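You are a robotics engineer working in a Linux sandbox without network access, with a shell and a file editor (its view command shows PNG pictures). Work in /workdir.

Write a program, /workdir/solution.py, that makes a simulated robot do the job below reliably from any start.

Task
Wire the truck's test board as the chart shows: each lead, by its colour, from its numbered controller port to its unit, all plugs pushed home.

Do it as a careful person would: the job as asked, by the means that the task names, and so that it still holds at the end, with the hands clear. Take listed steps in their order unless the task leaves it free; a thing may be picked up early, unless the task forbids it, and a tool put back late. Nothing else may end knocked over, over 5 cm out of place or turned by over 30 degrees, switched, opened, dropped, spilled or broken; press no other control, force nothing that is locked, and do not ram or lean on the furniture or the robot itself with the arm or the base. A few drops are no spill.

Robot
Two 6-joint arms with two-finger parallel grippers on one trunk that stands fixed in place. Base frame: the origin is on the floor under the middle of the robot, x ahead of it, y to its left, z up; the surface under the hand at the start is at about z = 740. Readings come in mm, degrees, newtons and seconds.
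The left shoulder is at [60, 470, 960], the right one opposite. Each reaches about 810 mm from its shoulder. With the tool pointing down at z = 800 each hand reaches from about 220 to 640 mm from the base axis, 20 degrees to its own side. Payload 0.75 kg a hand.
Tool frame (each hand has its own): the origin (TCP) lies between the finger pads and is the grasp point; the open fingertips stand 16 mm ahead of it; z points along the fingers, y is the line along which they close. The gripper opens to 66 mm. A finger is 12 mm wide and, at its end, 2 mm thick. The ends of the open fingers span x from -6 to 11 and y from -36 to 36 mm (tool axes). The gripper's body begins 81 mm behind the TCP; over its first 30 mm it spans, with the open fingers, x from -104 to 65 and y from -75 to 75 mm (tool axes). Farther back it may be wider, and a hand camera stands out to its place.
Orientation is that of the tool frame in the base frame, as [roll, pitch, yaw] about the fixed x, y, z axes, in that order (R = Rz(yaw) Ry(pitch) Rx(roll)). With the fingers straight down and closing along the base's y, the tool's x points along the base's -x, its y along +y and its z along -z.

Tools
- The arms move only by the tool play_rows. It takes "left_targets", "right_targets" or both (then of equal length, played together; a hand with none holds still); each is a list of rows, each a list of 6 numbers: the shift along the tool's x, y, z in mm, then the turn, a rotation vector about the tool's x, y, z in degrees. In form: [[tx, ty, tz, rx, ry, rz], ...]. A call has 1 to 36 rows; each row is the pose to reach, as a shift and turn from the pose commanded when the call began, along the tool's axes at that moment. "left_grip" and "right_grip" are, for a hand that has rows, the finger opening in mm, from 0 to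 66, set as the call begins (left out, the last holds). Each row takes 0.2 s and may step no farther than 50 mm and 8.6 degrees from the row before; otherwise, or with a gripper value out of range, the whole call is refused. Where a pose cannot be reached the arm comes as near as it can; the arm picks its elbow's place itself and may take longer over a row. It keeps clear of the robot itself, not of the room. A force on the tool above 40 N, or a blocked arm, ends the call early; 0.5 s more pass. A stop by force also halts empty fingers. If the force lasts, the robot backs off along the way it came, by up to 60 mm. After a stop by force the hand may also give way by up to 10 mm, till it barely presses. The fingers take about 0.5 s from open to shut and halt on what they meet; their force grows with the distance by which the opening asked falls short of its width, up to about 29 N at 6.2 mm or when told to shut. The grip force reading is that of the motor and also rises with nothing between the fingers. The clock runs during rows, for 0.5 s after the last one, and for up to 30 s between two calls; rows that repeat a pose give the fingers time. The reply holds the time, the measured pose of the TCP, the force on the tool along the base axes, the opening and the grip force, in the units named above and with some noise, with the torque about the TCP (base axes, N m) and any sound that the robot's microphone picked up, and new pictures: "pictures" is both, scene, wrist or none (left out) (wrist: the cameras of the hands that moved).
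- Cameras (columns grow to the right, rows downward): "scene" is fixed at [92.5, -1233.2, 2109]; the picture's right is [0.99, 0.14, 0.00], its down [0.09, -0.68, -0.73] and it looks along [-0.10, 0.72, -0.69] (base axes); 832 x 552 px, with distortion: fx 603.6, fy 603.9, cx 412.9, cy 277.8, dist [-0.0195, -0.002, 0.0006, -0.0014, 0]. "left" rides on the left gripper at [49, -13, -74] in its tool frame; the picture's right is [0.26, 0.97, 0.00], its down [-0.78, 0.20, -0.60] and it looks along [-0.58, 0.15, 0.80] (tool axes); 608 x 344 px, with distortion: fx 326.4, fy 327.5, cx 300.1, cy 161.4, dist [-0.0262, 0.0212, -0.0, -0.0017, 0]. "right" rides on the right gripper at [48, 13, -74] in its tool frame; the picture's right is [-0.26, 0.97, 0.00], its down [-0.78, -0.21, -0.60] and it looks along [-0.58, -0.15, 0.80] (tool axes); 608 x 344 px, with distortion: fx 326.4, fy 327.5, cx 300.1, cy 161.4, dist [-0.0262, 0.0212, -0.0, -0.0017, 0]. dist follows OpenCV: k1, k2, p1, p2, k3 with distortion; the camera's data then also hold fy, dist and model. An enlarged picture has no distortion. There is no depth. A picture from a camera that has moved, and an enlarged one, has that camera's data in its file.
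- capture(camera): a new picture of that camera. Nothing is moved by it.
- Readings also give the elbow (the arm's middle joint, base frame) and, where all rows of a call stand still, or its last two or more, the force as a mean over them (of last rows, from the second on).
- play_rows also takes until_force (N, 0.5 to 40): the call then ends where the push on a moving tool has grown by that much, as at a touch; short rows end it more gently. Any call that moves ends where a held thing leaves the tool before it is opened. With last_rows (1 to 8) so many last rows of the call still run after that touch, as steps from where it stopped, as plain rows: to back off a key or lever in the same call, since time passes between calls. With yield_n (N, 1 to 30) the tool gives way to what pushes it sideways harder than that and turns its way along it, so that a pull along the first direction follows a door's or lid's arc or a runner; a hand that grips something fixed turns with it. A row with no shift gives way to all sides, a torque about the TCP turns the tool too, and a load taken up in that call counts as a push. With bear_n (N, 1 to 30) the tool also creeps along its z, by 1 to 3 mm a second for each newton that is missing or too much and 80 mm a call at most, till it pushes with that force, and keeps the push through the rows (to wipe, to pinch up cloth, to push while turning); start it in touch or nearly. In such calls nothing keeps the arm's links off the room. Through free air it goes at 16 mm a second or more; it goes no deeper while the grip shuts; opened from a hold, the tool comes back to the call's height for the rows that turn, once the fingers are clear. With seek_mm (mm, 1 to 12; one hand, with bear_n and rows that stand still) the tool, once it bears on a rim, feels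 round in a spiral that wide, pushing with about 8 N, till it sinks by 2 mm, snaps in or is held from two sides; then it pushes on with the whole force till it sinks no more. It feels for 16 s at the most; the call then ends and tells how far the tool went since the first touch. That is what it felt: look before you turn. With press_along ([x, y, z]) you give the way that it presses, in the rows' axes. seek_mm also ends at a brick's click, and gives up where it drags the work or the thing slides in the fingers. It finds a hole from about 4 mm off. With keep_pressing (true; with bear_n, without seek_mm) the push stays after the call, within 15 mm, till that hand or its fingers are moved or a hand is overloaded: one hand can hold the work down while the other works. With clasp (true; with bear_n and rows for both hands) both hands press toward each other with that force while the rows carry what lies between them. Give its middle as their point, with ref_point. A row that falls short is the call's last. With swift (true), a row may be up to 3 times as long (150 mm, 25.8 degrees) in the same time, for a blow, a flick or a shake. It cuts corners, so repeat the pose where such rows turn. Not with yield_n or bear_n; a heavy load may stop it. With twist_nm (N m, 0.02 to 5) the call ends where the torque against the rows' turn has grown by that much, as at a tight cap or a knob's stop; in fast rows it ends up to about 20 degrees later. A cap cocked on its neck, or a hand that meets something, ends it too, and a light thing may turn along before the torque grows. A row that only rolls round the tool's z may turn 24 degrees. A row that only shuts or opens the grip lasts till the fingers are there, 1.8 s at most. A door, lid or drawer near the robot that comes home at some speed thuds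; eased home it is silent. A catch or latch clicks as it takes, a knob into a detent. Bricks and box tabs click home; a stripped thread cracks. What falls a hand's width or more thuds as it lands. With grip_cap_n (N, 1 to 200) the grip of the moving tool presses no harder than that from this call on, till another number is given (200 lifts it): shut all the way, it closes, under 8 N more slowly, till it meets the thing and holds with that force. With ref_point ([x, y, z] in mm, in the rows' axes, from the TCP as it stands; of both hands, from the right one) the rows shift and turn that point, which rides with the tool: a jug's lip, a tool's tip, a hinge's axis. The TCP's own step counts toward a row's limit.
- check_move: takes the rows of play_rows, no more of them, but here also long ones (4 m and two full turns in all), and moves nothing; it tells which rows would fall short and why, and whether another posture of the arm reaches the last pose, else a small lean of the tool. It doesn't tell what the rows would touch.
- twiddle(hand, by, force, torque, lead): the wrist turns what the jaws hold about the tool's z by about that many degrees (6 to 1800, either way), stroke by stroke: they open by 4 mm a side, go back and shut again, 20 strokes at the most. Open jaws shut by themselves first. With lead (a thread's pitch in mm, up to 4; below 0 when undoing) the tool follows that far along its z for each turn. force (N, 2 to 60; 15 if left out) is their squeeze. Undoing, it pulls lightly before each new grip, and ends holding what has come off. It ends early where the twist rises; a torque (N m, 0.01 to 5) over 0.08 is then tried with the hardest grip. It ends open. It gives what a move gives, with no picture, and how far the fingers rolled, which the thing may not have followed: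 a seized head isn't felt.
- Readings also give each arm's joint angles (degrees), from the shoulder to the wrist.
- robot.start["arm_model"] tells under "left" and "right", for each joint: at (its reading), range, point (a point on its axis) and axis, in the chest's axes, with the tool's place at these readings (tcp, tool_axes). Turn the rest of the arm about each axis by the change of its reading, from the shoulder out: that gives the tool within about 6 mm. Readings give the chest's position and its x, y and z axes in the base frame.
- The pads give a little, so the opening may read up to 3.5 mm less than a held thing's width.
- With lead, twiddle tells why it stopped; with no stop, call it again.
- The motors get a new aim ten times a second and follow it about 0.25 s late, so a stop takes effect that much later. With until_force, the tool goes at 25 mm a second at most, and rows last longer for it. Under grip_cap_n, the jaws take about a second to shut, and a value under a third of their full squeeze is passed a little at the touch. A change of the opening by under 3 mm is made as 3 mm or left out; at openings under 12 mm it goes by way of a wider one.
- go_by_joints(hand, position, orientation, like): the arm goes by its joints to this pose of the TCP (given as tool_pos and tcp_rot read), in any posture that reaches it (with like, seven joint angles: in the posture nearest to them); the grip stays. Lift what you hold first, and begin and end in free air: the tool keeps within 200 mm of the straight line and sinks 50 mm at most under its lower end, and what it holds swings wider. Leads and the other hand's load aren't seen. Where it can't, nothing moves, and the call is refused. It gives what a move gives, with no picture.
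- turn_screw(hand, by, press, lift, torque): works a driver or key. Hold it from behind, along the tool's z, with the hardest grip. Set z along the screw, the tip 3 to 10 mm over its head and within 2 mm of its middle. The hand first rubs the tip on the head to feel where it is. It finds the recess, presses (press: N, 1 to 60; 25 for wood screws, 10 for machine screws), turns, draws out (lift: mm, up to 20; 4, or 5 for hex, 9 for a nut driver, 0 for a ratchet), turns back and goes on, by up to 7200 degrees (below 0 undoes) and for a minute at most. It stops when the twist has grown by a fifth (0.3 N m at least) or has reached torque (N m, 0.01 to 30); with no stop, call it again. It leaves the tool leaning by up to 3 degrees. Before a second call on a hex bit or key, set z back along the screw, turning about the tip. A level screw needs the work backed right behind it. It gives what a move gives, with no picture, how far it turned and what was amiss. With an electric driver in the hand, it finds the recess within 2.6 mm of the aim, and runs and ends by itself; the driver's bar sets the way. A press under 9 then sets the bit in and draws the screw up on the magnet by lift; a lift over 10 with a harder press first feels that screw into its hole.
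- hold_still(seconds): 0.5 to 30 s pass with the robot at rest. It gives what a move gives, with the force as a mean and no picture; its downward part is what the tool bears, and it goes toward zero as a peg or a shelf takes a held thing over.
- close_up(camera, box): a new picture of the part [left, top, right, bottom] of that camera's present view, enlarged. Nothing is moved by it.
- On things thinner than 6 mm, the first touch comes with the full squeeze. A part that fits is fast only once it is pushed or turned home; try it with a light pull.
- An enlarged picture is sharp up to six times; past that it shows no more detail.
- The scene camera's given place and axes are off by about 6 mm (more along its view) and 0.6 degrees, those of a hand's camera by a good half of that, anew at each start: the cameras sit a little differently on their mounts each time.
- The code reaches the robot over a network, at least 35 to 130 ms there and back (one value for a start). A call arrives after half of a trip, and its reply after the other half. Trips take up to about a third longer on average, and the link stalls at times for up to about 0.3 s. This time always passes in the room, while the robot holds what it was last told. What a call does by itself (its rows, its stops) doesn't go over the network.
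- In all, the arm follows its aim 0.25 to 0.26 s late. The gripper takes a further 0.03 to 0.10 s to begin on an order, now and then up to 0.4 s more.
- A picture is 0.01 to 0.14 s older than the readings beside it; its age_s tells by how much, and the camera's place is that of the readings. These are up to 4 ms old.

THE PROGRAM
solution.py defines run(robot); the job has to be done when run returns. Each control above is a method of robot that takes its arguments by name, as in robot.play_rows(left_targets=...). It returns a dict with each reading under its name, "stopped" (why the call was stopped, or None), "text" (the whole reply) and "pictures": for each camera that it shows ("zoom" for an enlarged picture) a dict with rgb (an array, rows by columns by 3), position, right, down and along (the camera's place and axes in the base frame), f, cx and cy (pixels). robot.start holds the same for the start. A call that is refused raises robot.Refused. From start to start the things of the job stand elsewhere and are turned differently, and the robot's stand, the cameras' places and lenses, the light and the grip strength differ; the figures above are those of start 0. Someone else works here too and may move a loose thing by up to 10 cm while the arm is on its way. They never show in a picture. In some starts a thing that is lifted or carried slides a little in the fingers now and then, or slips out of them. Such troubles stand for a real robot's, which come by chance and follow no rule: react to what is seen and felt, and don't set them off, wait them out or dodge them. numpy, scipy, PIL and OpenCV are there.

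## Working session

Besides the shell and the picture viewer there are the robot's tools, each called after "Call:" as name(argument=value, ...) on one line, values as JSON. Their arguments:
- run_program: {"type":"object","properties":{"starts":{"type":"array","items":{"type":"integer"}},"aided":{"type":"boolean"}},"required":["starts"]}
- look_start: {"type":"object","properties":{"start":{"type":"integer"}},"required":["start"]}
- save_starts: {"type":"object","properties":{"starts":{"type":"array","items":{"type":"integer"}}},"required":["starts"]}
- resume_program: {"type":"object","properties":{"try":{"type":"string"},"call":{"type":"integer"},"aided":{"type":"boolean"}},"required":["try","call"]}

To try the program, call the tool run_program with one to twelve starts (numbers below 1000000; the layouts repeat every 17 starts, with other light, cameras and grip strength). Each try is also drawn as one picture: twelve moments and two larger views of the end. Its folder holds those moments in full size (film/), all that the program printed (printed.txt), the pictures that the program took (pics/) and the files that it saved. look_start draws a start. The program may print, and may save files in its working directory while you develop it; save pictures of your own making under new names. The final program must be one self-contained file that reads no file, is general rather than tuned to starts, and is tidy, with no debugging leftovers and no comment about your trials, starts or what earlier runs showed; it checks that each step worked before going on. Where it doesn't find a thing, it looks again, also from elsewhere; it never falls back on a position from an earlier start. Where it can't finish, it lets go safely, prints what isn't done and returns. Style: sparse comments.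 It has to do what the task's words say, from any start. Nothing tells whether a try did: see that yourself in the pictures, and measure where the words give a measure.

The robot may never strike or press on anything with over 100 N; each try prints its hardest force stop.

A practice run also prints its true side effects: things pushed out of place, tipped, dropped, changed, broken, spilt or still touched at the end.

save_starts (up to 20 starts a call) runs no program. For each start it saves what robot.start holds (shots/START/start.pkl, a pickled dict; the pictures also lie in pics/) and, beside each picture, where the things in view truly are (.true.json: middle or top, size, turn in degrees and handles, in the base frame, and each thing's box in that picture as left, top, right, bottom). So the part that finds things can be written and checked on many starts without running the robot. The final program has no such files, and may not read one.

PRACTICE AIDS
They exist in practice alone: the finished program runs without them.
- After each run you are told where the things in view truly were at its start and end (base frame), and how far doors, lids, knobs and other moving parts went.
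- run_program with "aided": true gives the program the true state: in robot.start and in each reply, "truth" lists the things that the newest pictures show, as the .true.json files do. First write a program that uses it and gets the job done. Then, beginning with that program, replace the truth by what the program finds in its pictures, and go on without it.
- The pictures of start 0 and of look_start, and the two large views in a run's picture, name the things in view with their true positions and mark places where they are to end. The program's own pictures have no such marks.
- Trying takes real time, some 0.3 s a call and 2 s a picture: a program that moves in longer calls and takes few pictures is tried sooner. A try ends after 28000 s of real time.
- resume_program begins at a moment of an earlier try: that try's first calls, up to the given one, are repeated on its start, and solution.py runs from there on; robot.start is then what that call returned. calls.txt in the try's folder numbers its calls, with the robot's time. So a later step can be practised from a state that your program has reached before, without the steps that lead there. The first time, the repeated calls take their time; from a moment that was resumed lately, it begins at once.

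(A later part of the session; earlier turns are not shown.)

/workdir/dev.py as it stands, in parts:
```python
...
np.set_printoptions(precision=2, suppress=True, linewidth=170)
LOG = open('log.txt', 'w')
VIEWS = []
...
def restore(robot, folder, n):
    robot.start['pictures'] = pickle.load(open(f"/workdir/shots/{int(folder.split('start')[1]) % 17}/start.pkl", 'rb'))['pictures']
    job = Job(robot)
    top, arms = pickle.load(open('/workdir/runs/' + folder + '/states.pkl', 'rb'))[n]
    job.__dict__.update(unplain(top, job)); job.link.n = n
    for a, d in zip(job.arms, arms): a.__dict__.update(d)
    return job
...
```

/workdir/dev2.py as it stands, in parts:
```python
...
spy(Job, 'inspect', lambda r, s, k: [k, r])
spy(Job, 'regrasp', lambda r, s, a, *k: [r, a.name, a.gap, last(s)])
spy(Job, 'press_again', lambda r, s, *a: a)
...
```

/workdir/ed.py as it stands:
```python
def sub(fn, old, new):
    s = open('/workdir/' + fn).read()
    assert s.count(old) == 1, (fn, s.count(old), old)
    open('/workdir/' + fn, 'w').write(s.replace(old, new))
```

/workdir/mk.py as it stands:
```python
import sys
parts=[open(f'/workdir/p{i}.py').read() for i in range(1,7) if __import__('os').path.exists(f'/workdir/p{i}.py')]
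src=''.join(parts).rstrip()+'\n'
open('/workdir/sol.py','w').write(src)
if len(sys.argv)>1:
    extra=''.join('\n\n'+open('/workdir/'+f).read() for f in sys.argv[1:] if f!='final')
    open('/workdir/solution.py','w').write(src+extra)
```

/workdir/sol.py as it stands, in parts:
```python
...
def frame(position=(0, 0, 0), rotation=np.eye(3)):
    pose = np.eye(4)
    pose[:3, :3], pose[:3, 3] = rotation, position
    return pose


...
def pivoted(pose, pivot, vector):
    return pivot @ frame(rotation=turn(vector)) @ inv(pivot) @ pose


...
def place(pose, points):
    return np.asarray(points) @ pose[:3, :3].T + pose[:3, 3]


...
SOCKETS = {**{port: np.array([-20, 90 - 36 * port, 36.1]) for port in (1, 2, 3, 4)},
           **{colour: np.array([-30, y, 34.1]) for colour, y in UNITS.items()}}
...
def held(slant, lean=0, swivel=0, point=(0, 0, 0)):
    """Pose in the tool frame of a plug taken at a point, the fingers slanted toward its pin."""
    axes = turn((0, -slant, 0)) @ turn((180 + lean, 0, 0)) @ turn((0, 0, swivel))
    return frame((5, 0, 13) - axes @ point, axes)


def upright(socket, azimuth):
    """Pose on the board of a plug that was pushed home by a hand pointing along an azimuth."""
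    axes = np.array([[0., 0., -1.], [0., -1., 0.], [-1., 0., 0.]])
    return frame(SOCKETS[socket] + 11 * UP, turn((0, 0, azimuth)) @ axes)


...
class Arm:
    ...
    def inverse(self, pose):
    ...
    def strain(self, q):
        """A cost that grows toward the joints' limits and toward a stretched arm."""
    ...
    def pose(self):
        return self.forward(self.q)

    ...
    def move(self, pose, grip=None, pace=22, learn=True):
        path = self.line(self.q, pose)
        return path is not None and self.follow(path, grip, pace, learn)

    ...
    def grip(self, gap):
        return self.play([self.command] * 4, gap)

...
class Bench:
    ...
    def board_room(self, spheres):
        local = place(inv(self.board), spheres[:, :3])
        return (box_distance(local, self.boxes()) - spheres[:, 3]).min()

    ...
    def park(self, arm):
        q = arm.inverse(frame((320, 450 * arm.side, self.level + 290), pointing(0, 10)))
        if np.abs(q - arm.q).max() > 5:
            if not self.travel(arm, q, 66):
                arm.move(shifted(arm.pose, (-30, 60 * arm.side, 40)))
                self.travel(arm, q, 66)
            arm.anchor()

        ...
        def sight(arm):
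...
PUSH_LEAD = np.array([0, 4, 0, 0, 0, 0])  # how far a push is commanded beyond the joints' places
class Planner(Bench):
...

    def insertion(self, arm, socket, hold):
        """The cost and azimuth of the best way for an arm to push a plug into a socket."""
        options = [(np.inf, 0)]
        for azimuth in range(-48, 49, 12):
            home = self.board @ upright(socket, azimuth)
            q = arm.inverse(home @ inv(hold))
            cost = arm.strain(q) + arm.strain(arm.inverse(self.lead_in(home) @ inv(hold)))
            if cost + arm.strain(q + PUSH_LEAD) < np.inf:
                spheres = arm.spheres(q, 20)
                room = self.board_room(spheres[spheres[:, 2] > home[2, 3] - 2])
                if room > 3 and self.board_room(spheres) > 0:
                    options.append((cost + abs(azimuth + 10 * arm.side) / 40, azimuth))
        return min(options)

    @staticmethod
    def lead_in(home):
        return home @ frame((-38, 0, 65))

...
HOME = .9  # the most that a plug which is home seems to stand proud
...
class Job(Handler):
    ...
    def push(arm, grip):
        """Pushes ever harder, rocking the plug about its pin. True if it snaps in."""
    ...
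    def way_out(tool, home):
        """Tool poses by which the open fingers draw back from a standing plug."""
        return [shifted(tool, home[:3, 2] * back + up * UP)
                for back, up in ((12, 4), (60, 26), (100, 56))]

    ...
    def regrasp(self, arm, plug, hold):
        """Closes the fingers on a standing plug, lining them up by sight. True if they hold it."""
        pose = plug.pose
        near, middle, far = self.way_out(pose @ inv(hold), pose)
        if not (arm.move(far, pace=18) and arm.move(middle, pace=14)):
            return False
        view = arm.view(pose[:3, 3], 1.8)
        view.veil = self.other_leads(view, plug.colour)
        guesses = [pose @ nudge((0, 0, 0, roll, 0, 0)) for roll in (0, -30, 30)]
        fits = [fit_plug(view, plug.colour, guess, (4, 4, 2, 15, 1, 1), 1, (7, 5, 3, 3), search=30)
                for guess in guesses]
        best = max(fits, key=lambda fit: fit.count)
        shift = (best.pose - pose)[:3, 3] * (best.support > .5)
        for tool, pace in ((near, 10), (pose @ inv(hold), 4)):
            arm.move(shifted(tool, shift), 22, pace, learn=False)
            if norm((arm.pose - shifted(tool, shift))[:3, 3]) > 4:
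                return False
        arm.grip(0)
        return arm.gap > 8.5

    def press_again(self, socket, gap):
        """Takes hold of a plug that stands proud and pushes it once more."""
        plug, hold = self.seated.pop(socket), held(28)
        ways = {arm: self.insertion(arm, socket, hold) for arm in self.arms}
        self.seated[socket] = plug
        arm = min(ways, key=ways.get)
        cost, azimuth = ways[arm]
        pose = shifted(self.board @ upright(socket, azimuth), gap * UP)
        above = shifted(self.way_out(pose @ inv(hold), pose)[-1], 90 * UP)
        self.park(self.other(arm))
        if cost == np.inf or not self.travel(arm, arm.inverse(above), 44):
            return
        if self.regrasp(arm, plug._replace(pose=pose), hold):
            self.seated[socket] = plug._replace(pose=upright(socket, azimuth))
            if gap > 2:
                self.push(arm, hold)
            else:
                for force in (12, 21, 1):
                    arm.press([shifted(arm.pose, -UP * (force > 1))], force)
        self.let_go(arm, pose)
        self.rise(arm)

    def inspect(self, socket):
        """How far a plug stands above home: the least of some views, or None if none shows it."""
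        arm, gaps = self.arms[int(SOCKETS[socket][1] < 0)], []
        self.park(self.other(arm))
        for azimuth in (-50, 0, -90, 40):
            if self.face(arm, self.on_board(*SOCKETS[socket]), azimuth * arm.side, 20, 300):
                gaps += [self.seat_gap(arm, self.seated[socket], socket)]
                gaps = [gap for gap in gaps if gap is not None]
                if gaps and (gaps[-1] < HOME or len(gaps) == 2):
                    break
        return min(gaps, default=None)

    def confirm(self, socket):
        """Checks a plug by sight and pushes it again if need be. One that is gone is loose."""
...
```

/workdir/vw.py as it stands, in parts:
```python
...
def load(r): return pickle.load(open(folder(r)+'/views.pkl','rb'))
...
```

View /workdir/v/a.png

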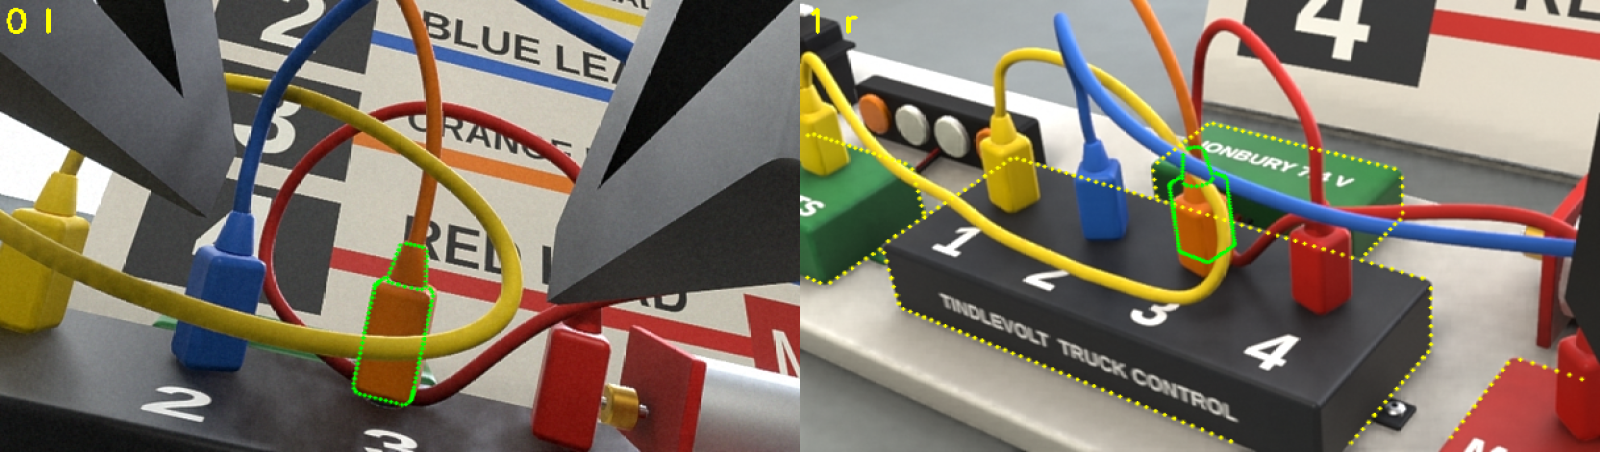

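```bash
cd /workdir && python - <<'E'
from ed import sub
sub('p6.py','''    def insertion(self, arm, socket, hold):
        """The cost and azimuth of the best way for an arm to push a plug into a socket."""
        options = [(np.inf, 0)]
        for azimuth in range(-48, 49, 12):
            home = self.board @ upright(socket, azimuth)
            q = arm.inverse(home @ inv(hold))
            cost = arm.strain(q) + arm.strain(arm.inverse(self.lead_in(home) @ inv(hold)))
            if cost + arm.strain(q + PUSH_LEAD) < np.inf:
                spheres = arm.spheres(q, 20)
                room = self.board_room(spheres[spheres[:, 2] > home[2, 3] - 2])
                if room > 3 and self.board_room(spheres) > 0:
                    options.append((cost + abs(azimuth + 10 * arm.side) / 40, azimuth))
        return min(options)
''','''    def push_cost(self, arm, socket, hold, azimuth):
        home = self.board @ upright(socket, azimuth)
        q = arm.inverse(home @ inv(hold))
        cost = arm.strain(q) + arm.strain(arm.inverse(self.lead_in(home) @ inv(hold)))
        if cost + arm.strain(q + PUSH_LEAD) < np.inf:
            spheres = arm.spheres(q, 20)
            room = self.board_room(spheres[spheres[:, 2] > home[2, 3] - 2])
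            if room > 3 and self.board_room(spheres) > 0:
                return cost + abs(azimuth + 10 * arm.side) / 40
        return np.inf

    def insertion(self, arm, socket, hold):
        """The cost and azimuth of the best way for an arm to push a plug into a socket."""
        return min((self.push_cost(arm, socket, hold, azimuth), azimuth)
                   for azimuth in range(-48, 49, 12))
''')
sub('p6.py','''        """Closes the fingers on a standing plug, lining them up by sight. True if they hold it."""''',
'''        """Takes hold of a standing plug by sight. Gives its pose in the tool frame, or None."""''')
sub('p6.py','''        if not (arm.move(far, pace=18) and arm.move(middle, pace=14)):
            return False
''','''        if not (arm.move(far, pace=18) and arm.move(middle, pace=14)):
            return None
''')
sub('p6.py','''[:3, 3]) > 4:
                return False
        arm.grip(0)
        return arm.gap > 8.5
''','''[:3, 3]) > 4:
                return None
        middle = place(inv(arm.pose), pose[:3, 3] + shift) * (1, 0, 1)
        arm.grip(0)
        return frame(middle, hold[:3, :3]) if arm.gap > 8.5 else None
''')
sub('p6.py','''        """Takes hold of a plug that stands proud and pushes it once more."""
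        plug, hold = self.seated.pop(socket), held(28)
        ways = {arm: self.insertion(arm, socket, hold) for arm in self.arms}
        self.seated[socket] = plug
        arm = min(ways, key=ways.get)
        cost, azimuth = ways[arm]
''','''        """Turns a proud plug to and fro, which frees a lead caught under it, and pushes it."""
        plug, hold = self.seated.pop(socket), held(28)
        arm = min(self.arms, key=lambda arm: self.insertion(arm, socket, hold))
        cost, azimuth = self.insertion(arm, socket, hold)
        twists = [twist for twist in (-24, 24, 0)
                  if self.push_cost(arm, socket, hold, azimuth + twist) < np.inf]
        self.seated[socket] = plug
''')
sub('p6.py','''        if self.regrasp(arm, plug._replace(pose=pose), hold):
            self.seated[socket] = plug._replace(pose=upright(socket, azimuth))
            if gap > 2:
                self.push(arm, hold)
''','''        grip = self.regrasp(arm, plug._replace(pose=pose), hold)
        if grip is not None:
            self.seated[socket] = plug._replace(pose=upright(socket, azimuth))
            start, axis = arm.pose, frame(place(arm.pose, grip[:3, 3]))
            for twist in twists:
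                arm.move(pivoted(start, axis, (0, 0, twist)), pace=6, learn=False)
            if gap > 2:
                self.push(arm, grip)
''')
sub('p6.py','''        """How far a plug stands above home: the least of some views, or None if none shows it."""''','''        """How far a plug stands above home, by a second view if in doubt; None if none shows it."""''')
sub('p6.py','''        return min(gaps, default=None)''','''        return np.mean(gaps) if gaps else None''')
sub('p6.py','''        near, middle, far = self.way_out(pose @ inv(hold), pose)
        if not (arm.move(far, pace=18) and arm.move(middle, pace=14)):''','''        near, halfway, far = self.way_out(pose @ inv(hold), pose)
        if not (arm.move(far, pace=18) and arm.move(halfway, pace=14)):''')
E
sed -i "s/spy(Job, 'regrasp', lambda r, s, a, \*k: \[r, a.name/spy(Job, 'regrasp', lambda r, s, a, *k: gs(r) + [a.name/" dev2.py
cat > e8.py <<'E'
def _run(robot):
    job = restore(robot, '036_start105', 569)
    print('confirm', job.confirm(3))
    for s in (1, 2, 'blue', 4, 'purple', 'green', 'red'):
        job.press_again(s, 1.0 if s != 2 else 2.1)
        print(s, job.inspect(s))
    for arm in job.arms: job.park(arm)
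E
python mk.py dev.py dev2.py e8.py; awk 'length>100' sol.py; grep -n "insertion(" p6.py
```

```text
75:    def insertion(self, arm, socket, hold):
100:                insertions[arm, slant, socket] = self.insertion(arm, socket, held(slant))[0]
230:                and (slant < 14 or slant < 22 and self.insertion(arm, socket, grip)[0] < np.inf))
531:        arm = min(self.arms, key=lambda arm: self.insertion(arm, socket, hold))
532:        cost, azimuth = self.insertion(arm, socket, hold)
580:        cost, azimuth = self.insertion(arm, socket, grip)
582:            cost, azimuth = self.insertion(arm, socket, hold)
```

Call:
resume_program(try="036_start105", call=569, aided=true)

```text
start 105: the program ran to its end; ended at 1469 s after 199 calls; force stops 1, the hardest at 46 N; side effects: none; picture: runs/038_start105/film.png
truly, at the start (base frame, mm): orange lead middle [343.0, 144.0, 743.0]; orange plug middle [333.0, 316.0, 746.0], turned -77.0 degrees; orange plug middle [352.0, -29.0, 746.0], turned -106.0 degrees; yellow lead middle [325.0, -37.0, 743.0]; yellow plug middle [299.0, 134.0, 746.0], turned -72.0 degrees; yellow plug middle [349.0, -208.0, 746.0], turned -101.0 degrees; red lead middle [408.0, 74.0, 743.0]; red plug middle [371.0, 241.0, 746.0], turned -38.0 degrees; red plug middle [450.0, -93.0, 746.0], turned -80.0 degrees; blue lead middle [419.0, -77.0, 743.0]; blue plug middle [452.0, 92.0, 746.0], turned -83.0 degrees; blue plug middle [384.0, -246.0, 746.0], turned -111.0 degrees; test board middle [555.0, 52.0, 768.0], turned -89.0 degrees; printed battery cover middle [430.0, 360.0, 749.0], turned -85.0 degrees; spares box right front ear middle [375.0, 437.0, 741.0], turned to -0.0 degrees (shut 90.0, open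 0.0); spares box right side middle [464.0, 437.0, 741.0], turned to -0.0 degrees (shut 90.0, open 0.0)
truly, at the end (base frame, mm): orange lead middle [540.0, 143.0, 852.0]; orange plug middle [532.0, 265.0, 784.0], turned 0.0 degrees; orange plug middle [541.0, 33.0, 789.0], turned 76.0 degrees; yellow lead middle [517.0, 92.0, 805.0]; yellow plug middle [542.0, 104.0, 787.0], turned -23.0 degrees; yellow plug middle [532.0, 181.0, 784.0], turned 79.0 degrees; red lead middle [547.0, 8.0, 810.0]; red plug middle [531.0, -79.0, 785.0], turned 53.0 degrees; red plug middle [541.0, -4.0, 786.0], turned -167.0 degrees; blue lead middle [517.0, -33.0, 821.0]; blue plug middle [531.0, -164.0, 784.0], turned 102.0 degrees; blue plug middle [541.0, 69.0, 787.0], turned 167.0 degrees; spares box right front ear middle [375.0, 437.0, 741.0], turned to -0.0 degrees (shut 90.0, open 0.0); spares box inner wall middle [316.0, 550.0, 741.0], turned to -0.0 degrees (shut 90.0, open 0.0); spares box wall top middle [345.0, 550.0, 741.0], turned to -0.0 degrees (shut 90.0, open 0.0); spares box front wall middle [375.0, 550.0, 741.0], turned to -0.0 degrees (shut 90.0, open 0.0)
truly, parts that move: spares box right front ear turns from 90 (shut) to 0 (open) degrees: -0 at the start, -0 to -0 on the way, -0 at the end; spares box right side turns from 90 (shut) to 0 (open) degrees: -0 at the start, -0 to -0 on the way, -0 at the end; spares box inner wall turns from 90 (shut) to 0 (open) degrees: -0 at the start, -0 to -0 on the way, -0 at the end; spares box wall top turns from 90 (shut) to 0 (open) degrees: -0 at the start, -0 to -0 on the way, -0 at the end; spares box front wall turns from 90 (shut) to 0 (open) degrees: -0 at the start, -0 to -0 on the way, -0 at the end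; spares box right back ear turns from 90 (shut) to 0 (open) degrees: 0 at the start, 0 to 0 on the way, 0 at the end; spares box right lid wing turns from 90 (shut) to 0 (open) degrees: 0 at the start, 0 to 0 on the way, 0 at the end
confirm False
1 0.7512800197989691
2 0.2557440889783038
blue -0.2082717986273792
4 -0.12628502893915083
purple 0.1506205568578025
green -0.2081707687727885
red 0.722613324841177
8 seated 586s cpu 8s
```

```bash
cd /workdir && cut -c1-150 runs/038_start105/log.txt | sed -n 1,135p
```

```text
[571 v0] seat_gap 1.7 0.68/160 0.96/74 0.95/73 0.97/75 0.56/37 true [536.0, 34.0, 788.0] tilt 4
[573 v1] seat_gap 1.8 0.75/160 0.91/79 0.91/79 0.92/81 0.93/84 true [536.0, 34.0, 788.0] tilt 4
[573 v1] inspect 3 1.717559334213206
[577 v1] move True l [430.  59. 856.] err [1.8 0.2 0.2]
[578 v1] move True l [469.  52. 826.] err [-0.7  1.6 -2.3]
[580 v2] move True l [520.  44. 802.] err [-0.2 -0.6 -0.4]
[581 v2] move True l [532.  41. 798.] err [-0.6 -2.3  1.4]
[582 v2] grip 0 11.4 33.0
[582 v2] regrasp [ 6.18  0.   13.83] slant 28.0 left 11.4 0.87/82 0.81/75 0.82/79
[583 v2] move True l [532.  36. 800.] err [-0.3  0.8  0.1]
[584 v2] move True l [532.  40. 800.] err [-0.2  0.1  0.5]
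[585 v2] press 12 err [0.11 0.29 0.31] F [4.17, -5.07, 14.47] 11.0
[586 v2] press 21 err [ 0.12 -0.22  0.32] F [0.55, -2.24, 25.1] 11.0
[587 v2] press 1 err [-0.1  -0.09  0.29] F [-2.35, 2.09, 8.9] 11.0
[588 v2] grip 22 22.0 0.1
[589 v2] move True l [520.  41. 803.] err [ 1.7  0.7 -1.3]
[590 v2] move True l [473.  50. 825.] err [-0.1  2.3 -3.2]
[591 v2] move True l [434.  58. 855.] err [ 0.2 -0.  -1.4]
[592 v2] move True l [434.  58. 930.] err [-0.2 -1.8  1.8]
[592 v2] press_again 3 1.717559334213206
[596 v3] seat_gap 1.4 0.74/172 0.96/77 0.96/78 0.96/79 0.64/47 true [536.0, 34.0, 788.0] tilt 3
[598 v4] seat_gap 1.3 0.75/162 0.93/99 0.92/97 0.92/98 0.90/94 true [536.0, 34.0, 788.0] tilt 3
[598 v4] inspect 3 1.341728696213579
[602 v4] move True l [430.  59. 855.] err [-0.1  1.1  1.1]
[603 v4] move True l [469.  52. 825.] err [-0.   1.7 -1.2]
[605 v5] move True l [520.  43. 803.] err [-1.5 -1.9  1.2]
[606 v5] move True l [532.  41. 799.] err [-1.3 -2.2 -0. ]
[607 v5] grip 0 11.8 33.3
[607 v5] regrasp [ 4.5   0.   13.76] slant 28.0 left 11.8 0.87/86 0.82/78 0.88/86
[608 v5] move True l [532.  36. 799.] err [-0.5  0.9  0.1]
[609 v5] move True l [532.  40. 799.] err [-0.   0.3  0.4]
[610 v5] press 12 err [-0.09 -0.31  0.11] F [-4.0, 2.42, 17.58] 12.2
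[611 v5] press 21 err [ 0.   -0.3   0.71] F [-2.43, 2.39, 26.92] 12.2
[612 v5] press 1 err [-0.1 -0.1  0.5] F [-6.96, 5.7, 10.27] 12.2
[613 v5] grip 22 22.0 0.1
[614 v5] move True l [520.  41. 803.] err [-1.  -1.   1.7]
[615 v5] move True l [473.  50. 825.] err [ 0.8  0.3 -0.5]
[616 v5] move True l [433.  58. 855.] err [ 1.5  0.  -1.1]
[617 v5] move True l [435.  58. 930.] err [-1.  -0.4  2.6]
[617 v5] press_again 3 1.341728696213579
[621 v6] seat_gap 1.5 0.71/168 0.87/62 0.86/62 0.84/61 0.45/34 true [536.0, 34.0, 788.0] tilt 3
[623 v7] seat_gap 1.6 0.81/162 1.00/78 1.00/78 1.00/77 1.00/77 true [536.0, 34.0, 788.0] tilt 3
[623 v7] inspect 3 1.5594392996517286
[627 v7] move True l [429. 131. 855.] err [0.6 1.6 1.4]
[628 v7] move True l [468. 124. 825.] err [-0.2 -2.3  0.2]
[630 v8] move True l [523. 115. 801.] err [-1.  -1.2  0.1]
[631 v8] move True l [534. 112. 797.] err [-1.8 -1.   2.6]
[632 v8] grip 0 12.3 30.7
[632 v8] regrasp [ 6.65  0.   15.58] slant 28.0 left 12.3 0.84/90 0.76/81 0.83/86
[633 v8] move True l [536. 107. 802.] err [-1.4  0.4  1.8]
[634 v8] move True l [536. 111. 802.] err [-0.4  1.   1.6]
[635 v8] press 12 err [-1.18  0.08 -3.4 ] F [-3.56, 1.12, 15.92] 12.2
[636 v8] press 21 err [0.   0.28 0.21] F [4.92, -3.98, 23.18] 12.2
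[637 v8] press 1 err [0.  0.1 0. ] F [-4.39, 1.16, 10.39] 12.2
[638 v8] grip 22 22.0 0.1
[639 v8] move True l [521. 114. 802.] err [-1.   0.1 -1.3]
[640 v8] move True l [474. 123. 824.] err [-0.9 -0.1 -0.6]
[641 v8] move True l [435. 130. 854.] err [ 1.1 -0.1 -0.7]
[642 v8] move True l [436. 130. 930.] err [-1.4 -2.   1.4]
[642 v8] press_again 1 1.0
[644 v9] seat_gap 0.9 0.75/201 0.88/92 0.89/94 0.58/64 0.52/55 true [542.0, 104.0, 787.0] tilt 4
[646 v10] seat_gap 0.6 0.74/153 0.80/82 0.79/84 0.70/73 0.53/57 true [542.0, 104.0, 787.0] tilt 4
[646 v10] inspect 1 0.7512800197989691
[648 v10] move True l [429.  95. 856.] err [-0.2 -0.3  1.3]
[649 v10] move True l [469.  88. 826.] err [-0.7  0.4  0.7]
[651 v11] move True l [521.  79. 802.] err [ 0.3 -1.  -2.1]
[652 v11] move True l [533.  76. 798.] err [ 0.4 -0.8 -1.9]
[653 v11] grip 0 15.6 33.1
[653 v11] regrasp [ 3.53  0.   11.67] slant 28.0 left 15.6 0.91/75 0.95/75 0.95/77
[654 v11] move True l [534.  72. 796.] err [ 0.  -0.7 -0.2]
[655 v11] move True l [534.  75. 796.] err [0.1 0.6 0.2]
[656 v11] press 10 err [-0.79  0.27  0.52] F [5.76, -6.3, 12.75] 15.4
[657 v11] press 14 err [-0.8  -0.02 -0.61] F [1.81, -1.96, 19.15] 15.4
[658 v11] press 14 err [-0.7   0.18 -0.7 ] F [-0.87, -0.66, 19.51] 15.4
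[659 v11] press 18 err [-0.7   0.26  0.82] F [-3.14, 0.41, 27.4] 15.2
[660 v11] press 21 err [-0.6   0.18  0.99] F [-2.86, 0.56, 30.46] 15.2
STOPPED 661 stopped in row 13 (left hand): the force on the tool passed its limit at 46 N (the readings are from after the stop); the commanded pose i
[662 v11] press 24 err [-0.45  1.05  1.58] F None 10.8
[663 v11] press 1 err [-0.09 -0.01 -0.09] F [-0.65, -1.32, 7.15] 10.8
[663 v11] push False 24
[664 v11] grip 22 21.9 0.0
[665 v11] move True l [521.  78. 797.] err [-0.6  2.3 -0.9]
[666 v11] move True l [474.  87. 819.] err [ 0.8 -0.4 -1.4]
[667 v11] move True l [435.  95. 849.] err [-0.6  0.3 -0.9]
[668 v11] move True l [434.  95. 930.] err [ 0.2 -1.8  2. ]
[668 v11] press_again 2 2.1
[670 v12] seat_gap 0.3 0.74/208 0.94/98 0.94/100 0.94/101 0.35/35 true [541.0, 69.0, 787.0] tilt 1
[670 v12] inspect 2 0.2557440889783038
[672 v12] move True l [413. 269. 853.] err [-0.4 -0.9 -1.2]
[673 v12] move True l [453. 270. 823.] err [-0.7  0.3 -1.5]
[675 v13] move True l [513. 270. 799.] err [-0.2  1.5 -1.3]
[676 v13] move True l [525. 271. 795.] err [ 0.6  1.8 -0.7]
[677 v13] grip 0 10.8 33.2
[677 v13] regrasp [ 4.63 -0.   12.13] slant 28.0 left 10.8 0.82/84 0.86/89 0.87/90
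[678 v13] move True l [526. 267. 794.] err [-0.2  0.3 -0.3]
[679 v13] move True l [525. 271. 794.] err [-0.1  0.1 -0.1]
[680 v13] press 12 err [0.1  0.09 0.8 ] F [3.14, -2.62, 15.2] 10.8
[681 v13] press 21 err [0.1  0.09 0.8 ] F [2.7, -1.52, 24.62] 10.8
[682 v13] press 1 err [ 0.  -0.   0.2] F [-3.7, -0.72, 10.33] 10.8
[683 v13] grip 22 21.9 0.1
[684 v13] move True l [513. 270. 798.] err [-0.9 -1.2 -0.3]
[685 v13] move True l [465. 269. 820.] err [ 0.5  0.4 -0.6]
[686 v13] move True l [425. 269. 850.] err [1.6 0.4 0.1]
[687 v13] move True l [427. 269. 930.] err [-0.7 -2.   1.9]
[687 v13] press_again blue 1.0
[689 v14] seat_gap -0.2 0.83/183 0.88/95 0.89/95 0.80/82 0.45/45 true [532.0, 265.0, 784.0] tilt 1
[689 v14] inspect blue -0.2082717986273792
[693 v14] move True r [432. -22. 855.] err [ 0.5  0.9 -1.3]
[694 v14] move True r [471. -13. 825.] err [-0.3 -0.3 -0.6]
[696 v15] move True r [523.  -5. 803.] err [-0.8 -0.8 -0.7]
[697 v15] move True r [535.  -2. 799.] err [-0.6  0.4 -1.4]
[698 v15] grip 0 14.6 30.6
[698 v15] regrasp [ 3.53 -0.   12.83] slant 28.0 right 14.6 0.72/73 0.72/75 0.78/79
[699 v15] move True r [537.  -6. 798.] err [ 0.3 -0.4  1.6]
[700 v15] move True r [535.  -2. 798.] err [-0.7 -0.7  0.3]
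[701 v15] press 12 err [ 0.23 -0.78  1.15] F [1.25, 1.93, 17.82] 10.8
[702 v15] press 21 err [ 0.05 -0.36  0.73] F [-0.05, 0.16, 25.58] 10.8
[703 v15] press 1 err [-1.39  0.44 -0.92] F [-1.37, -0.08, 9.43] 10.8
[704 v15] grip 22 21.9 0.1
[705 v15] move True r [522.  -6. 801.] err [-1.   0.3  0.5]
[706 v15] move True r [475. -17. 823.] err [ 0.3 -0.4 -0.2]
[707 v15] move True r [436. -26. 853.] err [-0.6 -0.6 -0.5]
[708 v15] move True r [435. -27. 930.] err [ 1.  -0.6  0.1]
[708 v15] press_again 4 1.0
[710 v16] seat_gap -0.1 0.73/183 0.86/83 0.86/80 0.44/40 0.46/43 true [541.0, -3.0, 786.0] tilt 1
[710 v16] inspect 4 -0.12628502893915083
[712 v16] move True r [ 425. -183.  853.] err [-0.1  1.1  1.3]
[713 v16] move True r [ 464. -174.  823.] err [-0.2  1.  -0.1]
[715 v17] move True r [ 525. -163.  800.] err [-0.9  0.6 -0. ]
[716 v17] move True r [ 537. -160.  796.] err [-0.8  0.8 -0.5]
[717 v17] grip 0 11.0 32.8
[717 v17] regrasp [ 4.29 -0.   13.31] slant 28.0 right 11.0 0.84/88 0.84/87 0.84/87
[718 v17] move True r [ 537. -157.  796.] err [-0.8 -3.6 -1.1]
[719 v17] move True r [ 537. -161.  796.] err [ 0.1  0.1 -0.3]
[720 v17] press 12 err [ 0.17 -0.92  1.38] F [6.57, 3.6, 14.64] 10.8
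```

```bash
cd /workdir && sed -n '/def regrasp/,/def deliver/p' p6.py; grep -n "STOP\|SHORT\|REFUSED" runs/038_start105/log.txt | cut -c1-220
```

```text
    def regrasp(self, arm, plug, hold):
        """Takes hold of a standing plug by sight. Gives its pose in the tool frame, or None."""
        pose = plug.pose
        near, halfway, far = self.way_out(pose @ inv(hold), pose)
        if not (arm.move(far, pace=18) and arm.move(halfway, pace=14)):
            return None
        view = arm.view(pose[:3, 3], 1.8)
        view.veil = self.other_leads(view, plug.colour)
        guesses = [pose @ nudge((0, 0, 0, roll, 0, 0)) for roll in (0, -30, 30)]
        fits = [fit_plug(view, plug.colour, guess, (4, 4, 2, 15, 1, 1), 1, (7, 5, 3, 3), search=30)
                for guess in guesses]
        best = max(fits, key=lambda fit: fit.count)
        shift = (best.pose - pose)[:3, 3] * (best.support > .5)
        for tool, pace in ((near, 10), (pose @ inv(hold), 4)):
            arm.move(shifted(tool, shift), 22, pace, learn=False)
            if norm((arm.pose - shifted(tool, shift))[:3, 3]) > 4:
                return None
        middle = place(inv(arm.pose), pose[:3, 3] + shift) * (1, 0, 1)
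        arm.grip(0)
        return frame(middle, hold[:3, :3]) if arm.gap > 8.5 else None

    def press_again(self, socket, gap):
        """Turns a proud plug to and fro, which frees a lead caught under it, and pushes it."""
        plug, hold = self.seated.pop(socket), held(28)
        arm = min(self.arms, key=lambda arm: self.insertion(arm, socket, hold))
        cost, azimuth = self.insertion(arm, socket, hold)
        twists = [twist for twist in (-24, 24, 0)
                  if self.push_cost(arm, socket, hold, azimuth + twist) < np.inf]
        self.seated[socket] = plug
        pose = shifted(self.board @ upright(socket, azimuth), gap * UP)
        above = shifted(self.way_out(pose @ inv(hold), pose)[-1], 90 * UP)
        self.park(self.other(arm))
        if cost == np.inf or not self.travel(arm, arm.inverse(above), 44):
            return
        grip = self.regrasp(arm, plug._replace(pose=pose), hold)
        if grip is not None:
            self.seated[socket] = plug._replace(pose=upright(socket, azimuth))
            start, axis = arm.pose, frame(place(arm.pose, grip[:3, 3]))
            for twist in twists:
                arm.move(pivoted(start, axis, (0, 0, twist)), pace=6, learn=False)
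            if gap > 2:
                self.push(arm, grip)
            else:
                for force in (12, 21, 1):
                    arm.press([shifted(arm.pose, -UP * (force > 1))], force)
        self.let_go(arm, pose)
        self.rise(arm)

    def inspect(self, socket):
        """How far a plug stands above home, by a second view if in doubt; None if none shows it."""
        arm, gaps = self.arms[int(SOCKETS[socket][1] < 0)], []
        self.park(self.other(arm))
        for azimuth in (-50, 0, -90, 40):
            if self.face(arm, self.on_board(*SOCKETS[socket]), azimuth * arm.side, 20, 300):
                gaps += [self.seat_gap(arm, self.seated[socket], socket)]
                gaps = [gap for gap in gaps if gap is not None]
                if gaps and (gaps[-1] < HOME or len(gaps) == 2):
                    break
        return np.mean(gaps) if gaps else None

    def confirm(self, socket):
        """Checks a plug by sight and pushes it again if need be. One that is gone is loose."""
        for chances in (2, 1, 0):
            gap = self.inspect(socket)
            if gap is None:
                del self.seated[socket]
            if gap is None or gap < HOME or not chances:
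                return gap is not None and gap < HOME
            self.press_again(socket, gap)

    def deliver(self, move, grip):
77:STOPPED 661 stopped in row 13 (left hand): the force on the tool passed its limit at 46 N (the readings are from after the stop); the commanded pose is now the measured one
```

```bash
cd /workdir && cat off.py | head -40; cat > t10.py <<'E'
from off import *
E
python - <<'E' 2>&1 | grep -v "^\[[0-9]* v"
import pickle, numpy as np
exec(open('/workdir/sol.py').read())
exec(open('/workdir/dev.py').read().replace("open('log.txt', 'w')","open('/dev/null','w')"))
class R: 
    start=pickle.load(open('/workdir/shots/3/start.pkl','rb'))
    class Refused(Exception): pass
job=restore(R(),'036_start105',569)
hold=held(28)
for s in SOCKETS:
    plug=job.seated.pop(s)
    for arm in job.arms:
        c,az=job.insertion(arm,s,hold)
        if c==np.inf: continue
        out=[]
        for t in (-24,24):
            home=job.board@upright(s,az+t); q=arm.inverse(home@inv(hold)); sp=arm.spheres(q,12)
            out.append((t,round(job.push_cost(arm,s,hold,az+t),1),round(arm.strain(q),1),round(arm.strain(q+PUSH_LEAD),1),round(arm.strain(arm.inverse(job.lead_in(home)@inv(hold))),1),round(job.board_room(sp[sp[:,2]>home[2,3]-2]),1),round(job.board_room(sp),1)))
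        print(s,arm.name,round(c,1),az,[tuple(map(float,o)) for o in out])
    job.seated[s]=plug
E
```

```text
import pickle,types,time,io,sys
src=open('sol.py').read()+'\n'+open('dev.py').read().replace("open('log.txt', 'w')","sys.stdout")+'\n'+open('dev2.py').read()
exec(src)
class R: pass
def setq(job,arm,q,gap=None):
    r=job.link.readings=dict(job.link.readings)
    read=q-arm.offsets; p=arm.forward(read)
    r[arm.name+'_joint angles']=np.insert(read,2,0).tolist(); r[arm.name+'_tool_pos']=p[:3,3].tolist()
    r[arm.name+'_tcp_rot']=[heading((p[2,2],p[2,1])),-np.degrees(np.arcsin(p[2,0])),heading(p[:2,0])]
    if gap is not None: r[arm.name+'_finger_gap']=gap
def offline(folder,n):
    start=int(folder.split('start')[1])%17
    r=R(); r.start=pickle.load(open(f'shots/{start}/start.pkl','rb')); r.Refused=Exception
    top,arms=pickle.load(open(f'runs/{folder}/states.pkl','rb'))[n]
    job=Job(r); job.__dict__.update(unplain(top,job))
    for a,d in zip(job.arms,arms):
        a.__dict__.update(d); setq(job,a,a.command+a.offsets+a.lags(a.command+a.offsets).mean(0))
    return job
def loadviews(folder):
    return pickle.load(open(f'runs/{folder}/views.pkl','rb'))
def mkview(d):
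    p=d['pose']
    v=View(dict(rgb=cv2.imdecode(d['rgb'],1),f=d['f'],cx=d['centre'][0],cy=d['centre'][1],position=p[:3,3],right=p[:3,0],down=p[:3,1],along=p[:3,2]))
    v.blockers=d['blockers']; v.tool=d['tool']; v.n=len(VIEWS); VIEWS.append(dict(pose=v.pose)); return v
1 left 0.0 -12 [(-24.0, inf, inf, inf, inf, 9.9, 5.9), (24.0, 0.6, 0.0, 0.1, 0.0, 9.6, 5.9)]
2 left 0.0 -12 [(-24.0, inf, 2.1, 2.1, 8.4, -0.7, -0.7), (24.0, 0.7, 0.2, 0.7, 0.0, 9.9, 5.9)]
2 right 1.7 24 [(-24.0, inf, inf, inf, 9.3, 6.2, 6.2), (24.0, inf, inf, inf, inf, -3.0, -3.0)]
3 left 0.0 -12 [(-24.0, inf, 0.3, 0.3, 0.4, -1.3, -1.3), (24.0, 1.9, 1.3, 8.5, 0.0, 9.9, 5.9)]
3 right 0.6 24 [(-24.0, inf, inf, inf, 0.2, 9.9, 5.9), (24.0, inf, 9.0, 9.3, 9.1, -3.0, -3.0)]
4 left 0.2 -12 [(-24.0, inf, 0.6, 0.6, 0.0, -0.7, -0.7), (24.0, inf, inf, inf, 1.6, 9.9, 5.9)]
4 right 0.2 12 [(-24.0, inf, inf, inf, 1.1, 9.9, 5.9), (24.0, 1.3, 0.5, 0.6, 0.1, 9.9, 5.9)]
blue left 0.3 0 [(-24.0, inf, inf, inf, inf, 9.9, 5.9), (24.0, 0.8, 0.0, 0.0, 0.0, 9.9, 5.9)]
green left 0.0 -12 [(-24.0, inf, inf, inf, inf, 9.9, 5.9), (24.0, 0.6, 0.0, 0.0, 0.0, 9.9, 5.9)]
red left 1.7 -24 [(-24.0, inf, inf, inf, 4.0, 9.9, 5.9), (24.0, inf, inf, inf, inf, 9.6, 7.5)]
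red right 0.0 12 [(-24.0, 0.6, 0.1, 0.5, 0.0, 9.9, 5.9), (24.0, inf, inf, inf, inf, 9.9, 5.9)]
purple right 0.0 12 [(-24.0, 0.6, 0.0, 0.0, 0.0, 9.9, 5.9), (24.0, inf, inf, inf, inf, 9.9, 5.9)]
```

```bash
cd /workdir && python - <<'E'
from ed import sub
sub('p6.py','''    def push_cost(self, arm, socket, hold, azimuth):
        home = self.board @ upright(socket, azimuth)
        q = arm.inverse(home @ inv(hold))
        cost = arm.strain(q) + arm.strain(arm.inverse(self.lead_in(home) @ inv(hold)))
        if cost + arm.strain(q + PUSH_LEAD) < np.inf:
            spheres = arm.spheres(q, 20)
            room = self.board_room(spheres[spheres[:, 2] > home[2, 3] - 2])
            if room > 3 and self.board_room(spheres) > 0:
                return cost + abs(azimuth + 10 * arm.side) / 40
        return np.inf

    def insertion(self, arm, socket, hold):
        """The cost and azimuth of the best way for an arm to push a plug into a socket."""
        return min((self.push_cost(arm, socket, hold, azimuth), azimuth)
                   for azimuth in range(-48, 49, 12))
''','''    def insertion(self, arm, socket, hold):
        """The cost and azimuth of the best way for an arm to push a plug into a socket."""
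        options = [(np.inf, 0)]
        for azimuth in range(-48, 49, 12):
            home = self.board @ upright(socket, azimuth)
            q = arm.inverse(home @ inv(hold))
            cost = arm.strain(q) + arm.strain(arm.inverse(self.lead_in(home) @ inv(hold)))
            if cost + arm.strain(q + PUSH_LEAD) < np.inf:
                spheres = arm.spheres(q, 20)
                room = self.board_room(spheres[spheres[:, 2] > home[2, 3] - 2])
                if room > 3 and self.board_room(spheres) > 0:
                    options.append((cost + abs(azimuth + 10 * arm.side) / 40, azimuth))
        return min(options)
''')
sub('p6.py','''    def press_again(self, socket, gap):
        """Turns a proud plug to and fro, which frees a lead caught under it, and pushes it."""
''','''    def press_again(self, socket, gap, twists):
        """Pushes a proud plug once more. Twisting it first frees a lead that is caught under it."""
''')
sub('p6.py','''        twists = [twist for twist in (-24, 24, 0)
                  if self.push_cost(arm, socket, hold, azimuth + twist) < np.inf]
''','')
sub('p6.py','''            for twist in twists:
                arm.move(pivoted(start, axis, (0, 0, twist)), pace=6, learn=False)
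''','''            for twist in np.clip(twists, -36 - azimuth, 36 - azimuth):
                turned = [pivoted(start, axis, (0, 0, twist * part)) for part in (1, .5)]
                any(arm.move(tool, pace=6, learn=False) for tool in turned)
''')
sub('p6.py','''        for chances in (2, 1, 0):
            gap = self.inspect(socket)
            if gap is None:
                del self.seated[socket]
            if gap is None or gap < HOME or not chances:
                return gap is not None and gap < HOME
            self.press_again(socket, gap)
''','''        for twists in ((), (-24, 24, 0), (24, -24, 0), None):
            gap = self.inspect(socket)
            if gap is None:
                del self.seated[socket]
            if gap is None or gap < HOME or twists is None:
                return gap is not None and gap < HOME
            self.press_again(socket, gap, twists)
''')
sub('p6.py','''                turned = [pivoted(start, axis, (0, 0, twist * part)) for part in (1, .5)]
                any(arm.move(tool, pace=6, learn=False) for tool in turned)
''','''                for angle in (twist, twist / 2):
                    if arm.move(pivoted(start, axis, (0, 0, angle)), pace=6, learn=False):
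                        break
''')
sub('p6.py','''np.clip(twists, -36 - azimuth, 36 - azimuth):''','''np.clip(twists, min(0, -36 - azimuth), max(0, 36 - azimuth)):''')
E
cat > e8.py <<'E'
def _run(robot):
    job = restore(robot, '036_start105', 569)
    print('confirm', job.confirm(3))
    for arm in job.arms: job.park(arm)
E
python mk.py dev.py dev2.py e8.py; awk 'length>100' sol.py; python -c "import sol"
```

```text
(no output)
```

Call:
resume_program(try="036_start105", call=569, aided=true)

```text
start 105: the program ran to its end; ended at 1248 s after 84 calls; force stops 0; side effects: none; picture: runs/039_start105/film.png
truly, at the start (base frame, mm): orange lead middle [343.0, 144.0, 743.0]; orange plug middle [333.0, 316.0, 746.0], turned -77.0 degrees; orange plug middle [352.0, -29.0, 746.0], turned -106.0 degrees; yellow lead middle [325.0, -37.0, 743.0]; yellow plug middle [299.0, 134.0, 746.0], turned -72.0 degrees; yellow plug middle [349.0, -208.0, 746.0], turned -101.0 degrees; red lead middle [408.0, 74.0, 743.0]; red plug middle [371.0, 241.0, 746.0], turned -38.0 degrees; red plug middle [450.0, -93.0, 746.0], turned -80.0 degrees; blue lead middle [419.0, -77.0, 743.0]; blue plug middle [452.0, 92.0, 746.0], turned -83.0 degrees; blue plug middle [384.0, -246.0, 746.0], turned -111.0 degrees; test board middle [555.0, 52.0, 768.0], turned -89.0 degrees; printed battery cover middle [430.0, 360.0, 749.0], turned -85.0 degrees; spares box right front ear middle [375.0, 437.0, 741.0], turned to -0.0 degrees (shut 90.0, open 0.0); spares box right side middle [464.0, 437.0, 741.0], turned to -0.0 degrees (shut 90.0, open 0.0)
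truly, at the end (base frame, mm): orange lead middle [539.0, 144.0, 850.0]; orange plug middle [524.0, 267.0, 784.0], turned 10.0 degrees; orange plug middle [536.0, 34.0, 786.0], turned 78.0 degrees; yellow lead middle [522.0, 86.0, 808.0]; yellow plug middle [536.0, 105.0, 786.0], turned -12.0 degrees; yellow plug middle [525.0, 181.0, 785.0], turned 89.0 degrees; red lead middle [543.0, 9.0, 813.0]; red plug middle [528.0, -78.0, 785.0], turned 53.0 degrees; red plug middle [537.0, -2.0, 786.0], turned 165.0 degrees; blue lead middle [511.0, -35.0, 835.0]; blue plug middle [528.0, -163.0, 784.0], turned 95.0 degrees; blue plug middle [536.0, 70.0, 787.0], turned -149.0 degrees; spares box right front ear middle [375.0, 437.0, 741.0], turned to -0.0 degrees (shut 90.0, open 0.0); spares box inner wall middle [316.0, 550.0, 741.0], turned to -0.0 degrees (shut 90.0, open 0.0); spares box wall top middle [345.0, 550.0, 741.0], turned to -0.0 degrees (shut 90.0, open 0.0); spares box front wall middle [375.0, 550.0, 741.0], turned to -0.0 degrees (shut 90.0, open 0.0)
truly, parts that move: spares box right front ear turns from 90 (shut) to 0 (open) degrees: -0 at the start, -0 to -0 on the way, -0 at the end; spares box right side turns from 90 (shut) to 0 (open) degrees: -0 at the start, -0 to -0 on the way, -0 at the end; spares box inner wall turns from 90 (shut) to 0 (open) degrees: -0 at the start, -0 to -0 on the way, -0 at the end; spares box wall top turns from 90 (shut) to 0 (open) degrees: -0 at the start, -0 to -0 on the way, -0 at the end; spares box front wall turns from 90 (shut) to 0 (open) degrees: -0 at the start, -0 to -0 on the way, -0 at the end
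confirm True
8 seated 393s cpu 4s
```

```bash
cd /workdir && d=$(ls -d runs/*_start105 | tail -1); echo $d; grep -E "regrasp|press|inspect|seat_gap|STOP|SHORT|move True . \[53" $d/log.txt | cut -c1-140
```

```text
runs/039_start105
[571 v0] seat_gap 1.6 0.68/159 0.95/74 0.96/73 0.96/73 0.43/29 true [536.0, 34.0, 788.0] tilt 4
[573 v1] seat_gap 1.9 0.77/163 0.91/79 0.91/79 0.91/79 0.91/80 true [536.0, 34.0, 788.0] tilt 4
[573 v1] inspect 3 1.7816957259032051
[581 v2] move True l [533.  41. 798.] err [-1.8 -2.6  0.4]
[582 v2] regrasp [ 4.67  0.   14.39] slant 28.0 left 11.2 0.90/88 0.81/78 0.86/83
[583 v2] press 12 err [0.1  0.19 0.51] F [-4.64, 2.72, 17.95] 11.2
[584 v2] press 21 err [-0.49  0.17  0.23] F [1.47, -4.16, 25.52] 11.2
[585 v2] press 1 err [-0.39 -0.02  0.32] F [2.55, -4.27, 6.6] 11.2
[590 v2] press_again 3 1.7816957259032051 ()
[594 v3] seat_gap 2.1 0.76/176 0.94/77 0.94/77 0.94/77 0.58/44 true [536.0, 34.0, 789.0] tilt 3
[596 v4] seat_gap 2.0 0.71/152 0.98/91 0.98/94 0.98/91 0.97/89 true [536.0, 34.0, 789.0] tilt 3
[596 v4] inspect 3 2.055480782266102
[604 v5] move True l [533.  41. 798.] err [-0.6 -0.6 -0.9]
[605 v5] regrasp [ 3.95  0.   12.96] slant 28.0 left 10.8 0.81/74 0.78/72 0.85/76
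[606 v5] move True l [534.  44. 797.] err [-0.  -1.1  1.3]
[607 v5] move True l [533.  37. 797.] err [-0.1  1.  -0.1]
[608 v5] move True l [533.  41. 797.] err [0.4 0.3 0.7]
[609 v5] press 10 err [-0.09 -0.12 -0.08] F [5.57, -3.81, 13.14] 10.8
[610 v5] press 14 err [-0.4  -0.02 -1.4 ] F [-0.53, -1.63, 21.37] 10.8
[611 v5] press 14 err [ 0.2  -0.31  0.  ] F [1.09, -2.16, 21.85] 10.8
[612 v5] press 18 err [-0.29 -0.14  0.52] F [2.38, -4.45, 25.45] 10.8
[613 v5] press 21 err [ 0.01 -0.52  0.39] F [0.36, -1.85, 29.74] 10.8
[614 v5] press 24 err [ 0.11 -0.53  0.61] F [-0.13, -2.2, 32.92] 10.8
[615 v5] press 27 err [ 0.11 -0.51  0.58] F [-2.13, -0.54, 37.35] 10.8
[616 v5] press 1 err [-0.2   0.29  0.51] F [-7.66, 3.82, 12.75] 10.8
[621 v5] press_again 3 2.055480782266102 (-24, 24, 0)
[625 v6] seat_gap 1.1 0.75/175 0.94/47 0.94/46 0.94/48 0.53/30 true [536.0, 34.0, 787.0] tilt 1
[627 v7] seat_gap 0.9 0.75/163 0.89/78 0.88/79 0.88/80 0.74/70 true [536.0, 34.0, 787.0] tilt 1
[627 v7] inspect 3 0.9726718385905997
[635 v8] move True l [534.  42. 797.] err [-1.2 -0.6 -0.6]
[636 v8] regrasp [ 3.95  0.   13.67] slant 28.0 left 10.8 0.93/89 0.81/78 0.87/86
[637 v8] move True l [533.  37. 796.] err [-0.9  1.  -0.8]
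[638 v8] move True l [535.  45. 796.] err [-0.4 -1.8  0.1]
[639 v8] move True l [533.  41. 796.] err [-0.3  0.2 -0.3]
[640 v8] press 12 err [ 0.  -0.   0.8] F [3.21, -1.33, 14.58] 10.8
[641 v8] press 21 err [ 0.1  -0.2   0.71] F [-0.25, 1.79, 26.53] 10.8
[642 v8] press 1 err [-0.2   0.11  0.29] F [1.15, 0.53, 7.6] 10.8
[647 v8] press_again 3 0.9726718385905997 (24, -24, 0)
[651 v9] seat_gap -0.3 0.75/173 0.94/45 0.93/42 0.68/34 0.52/28 true [536.0, 34.0, 786.0] tilt 0
[651 v9] inspect 3 -0.3345657025761284
```

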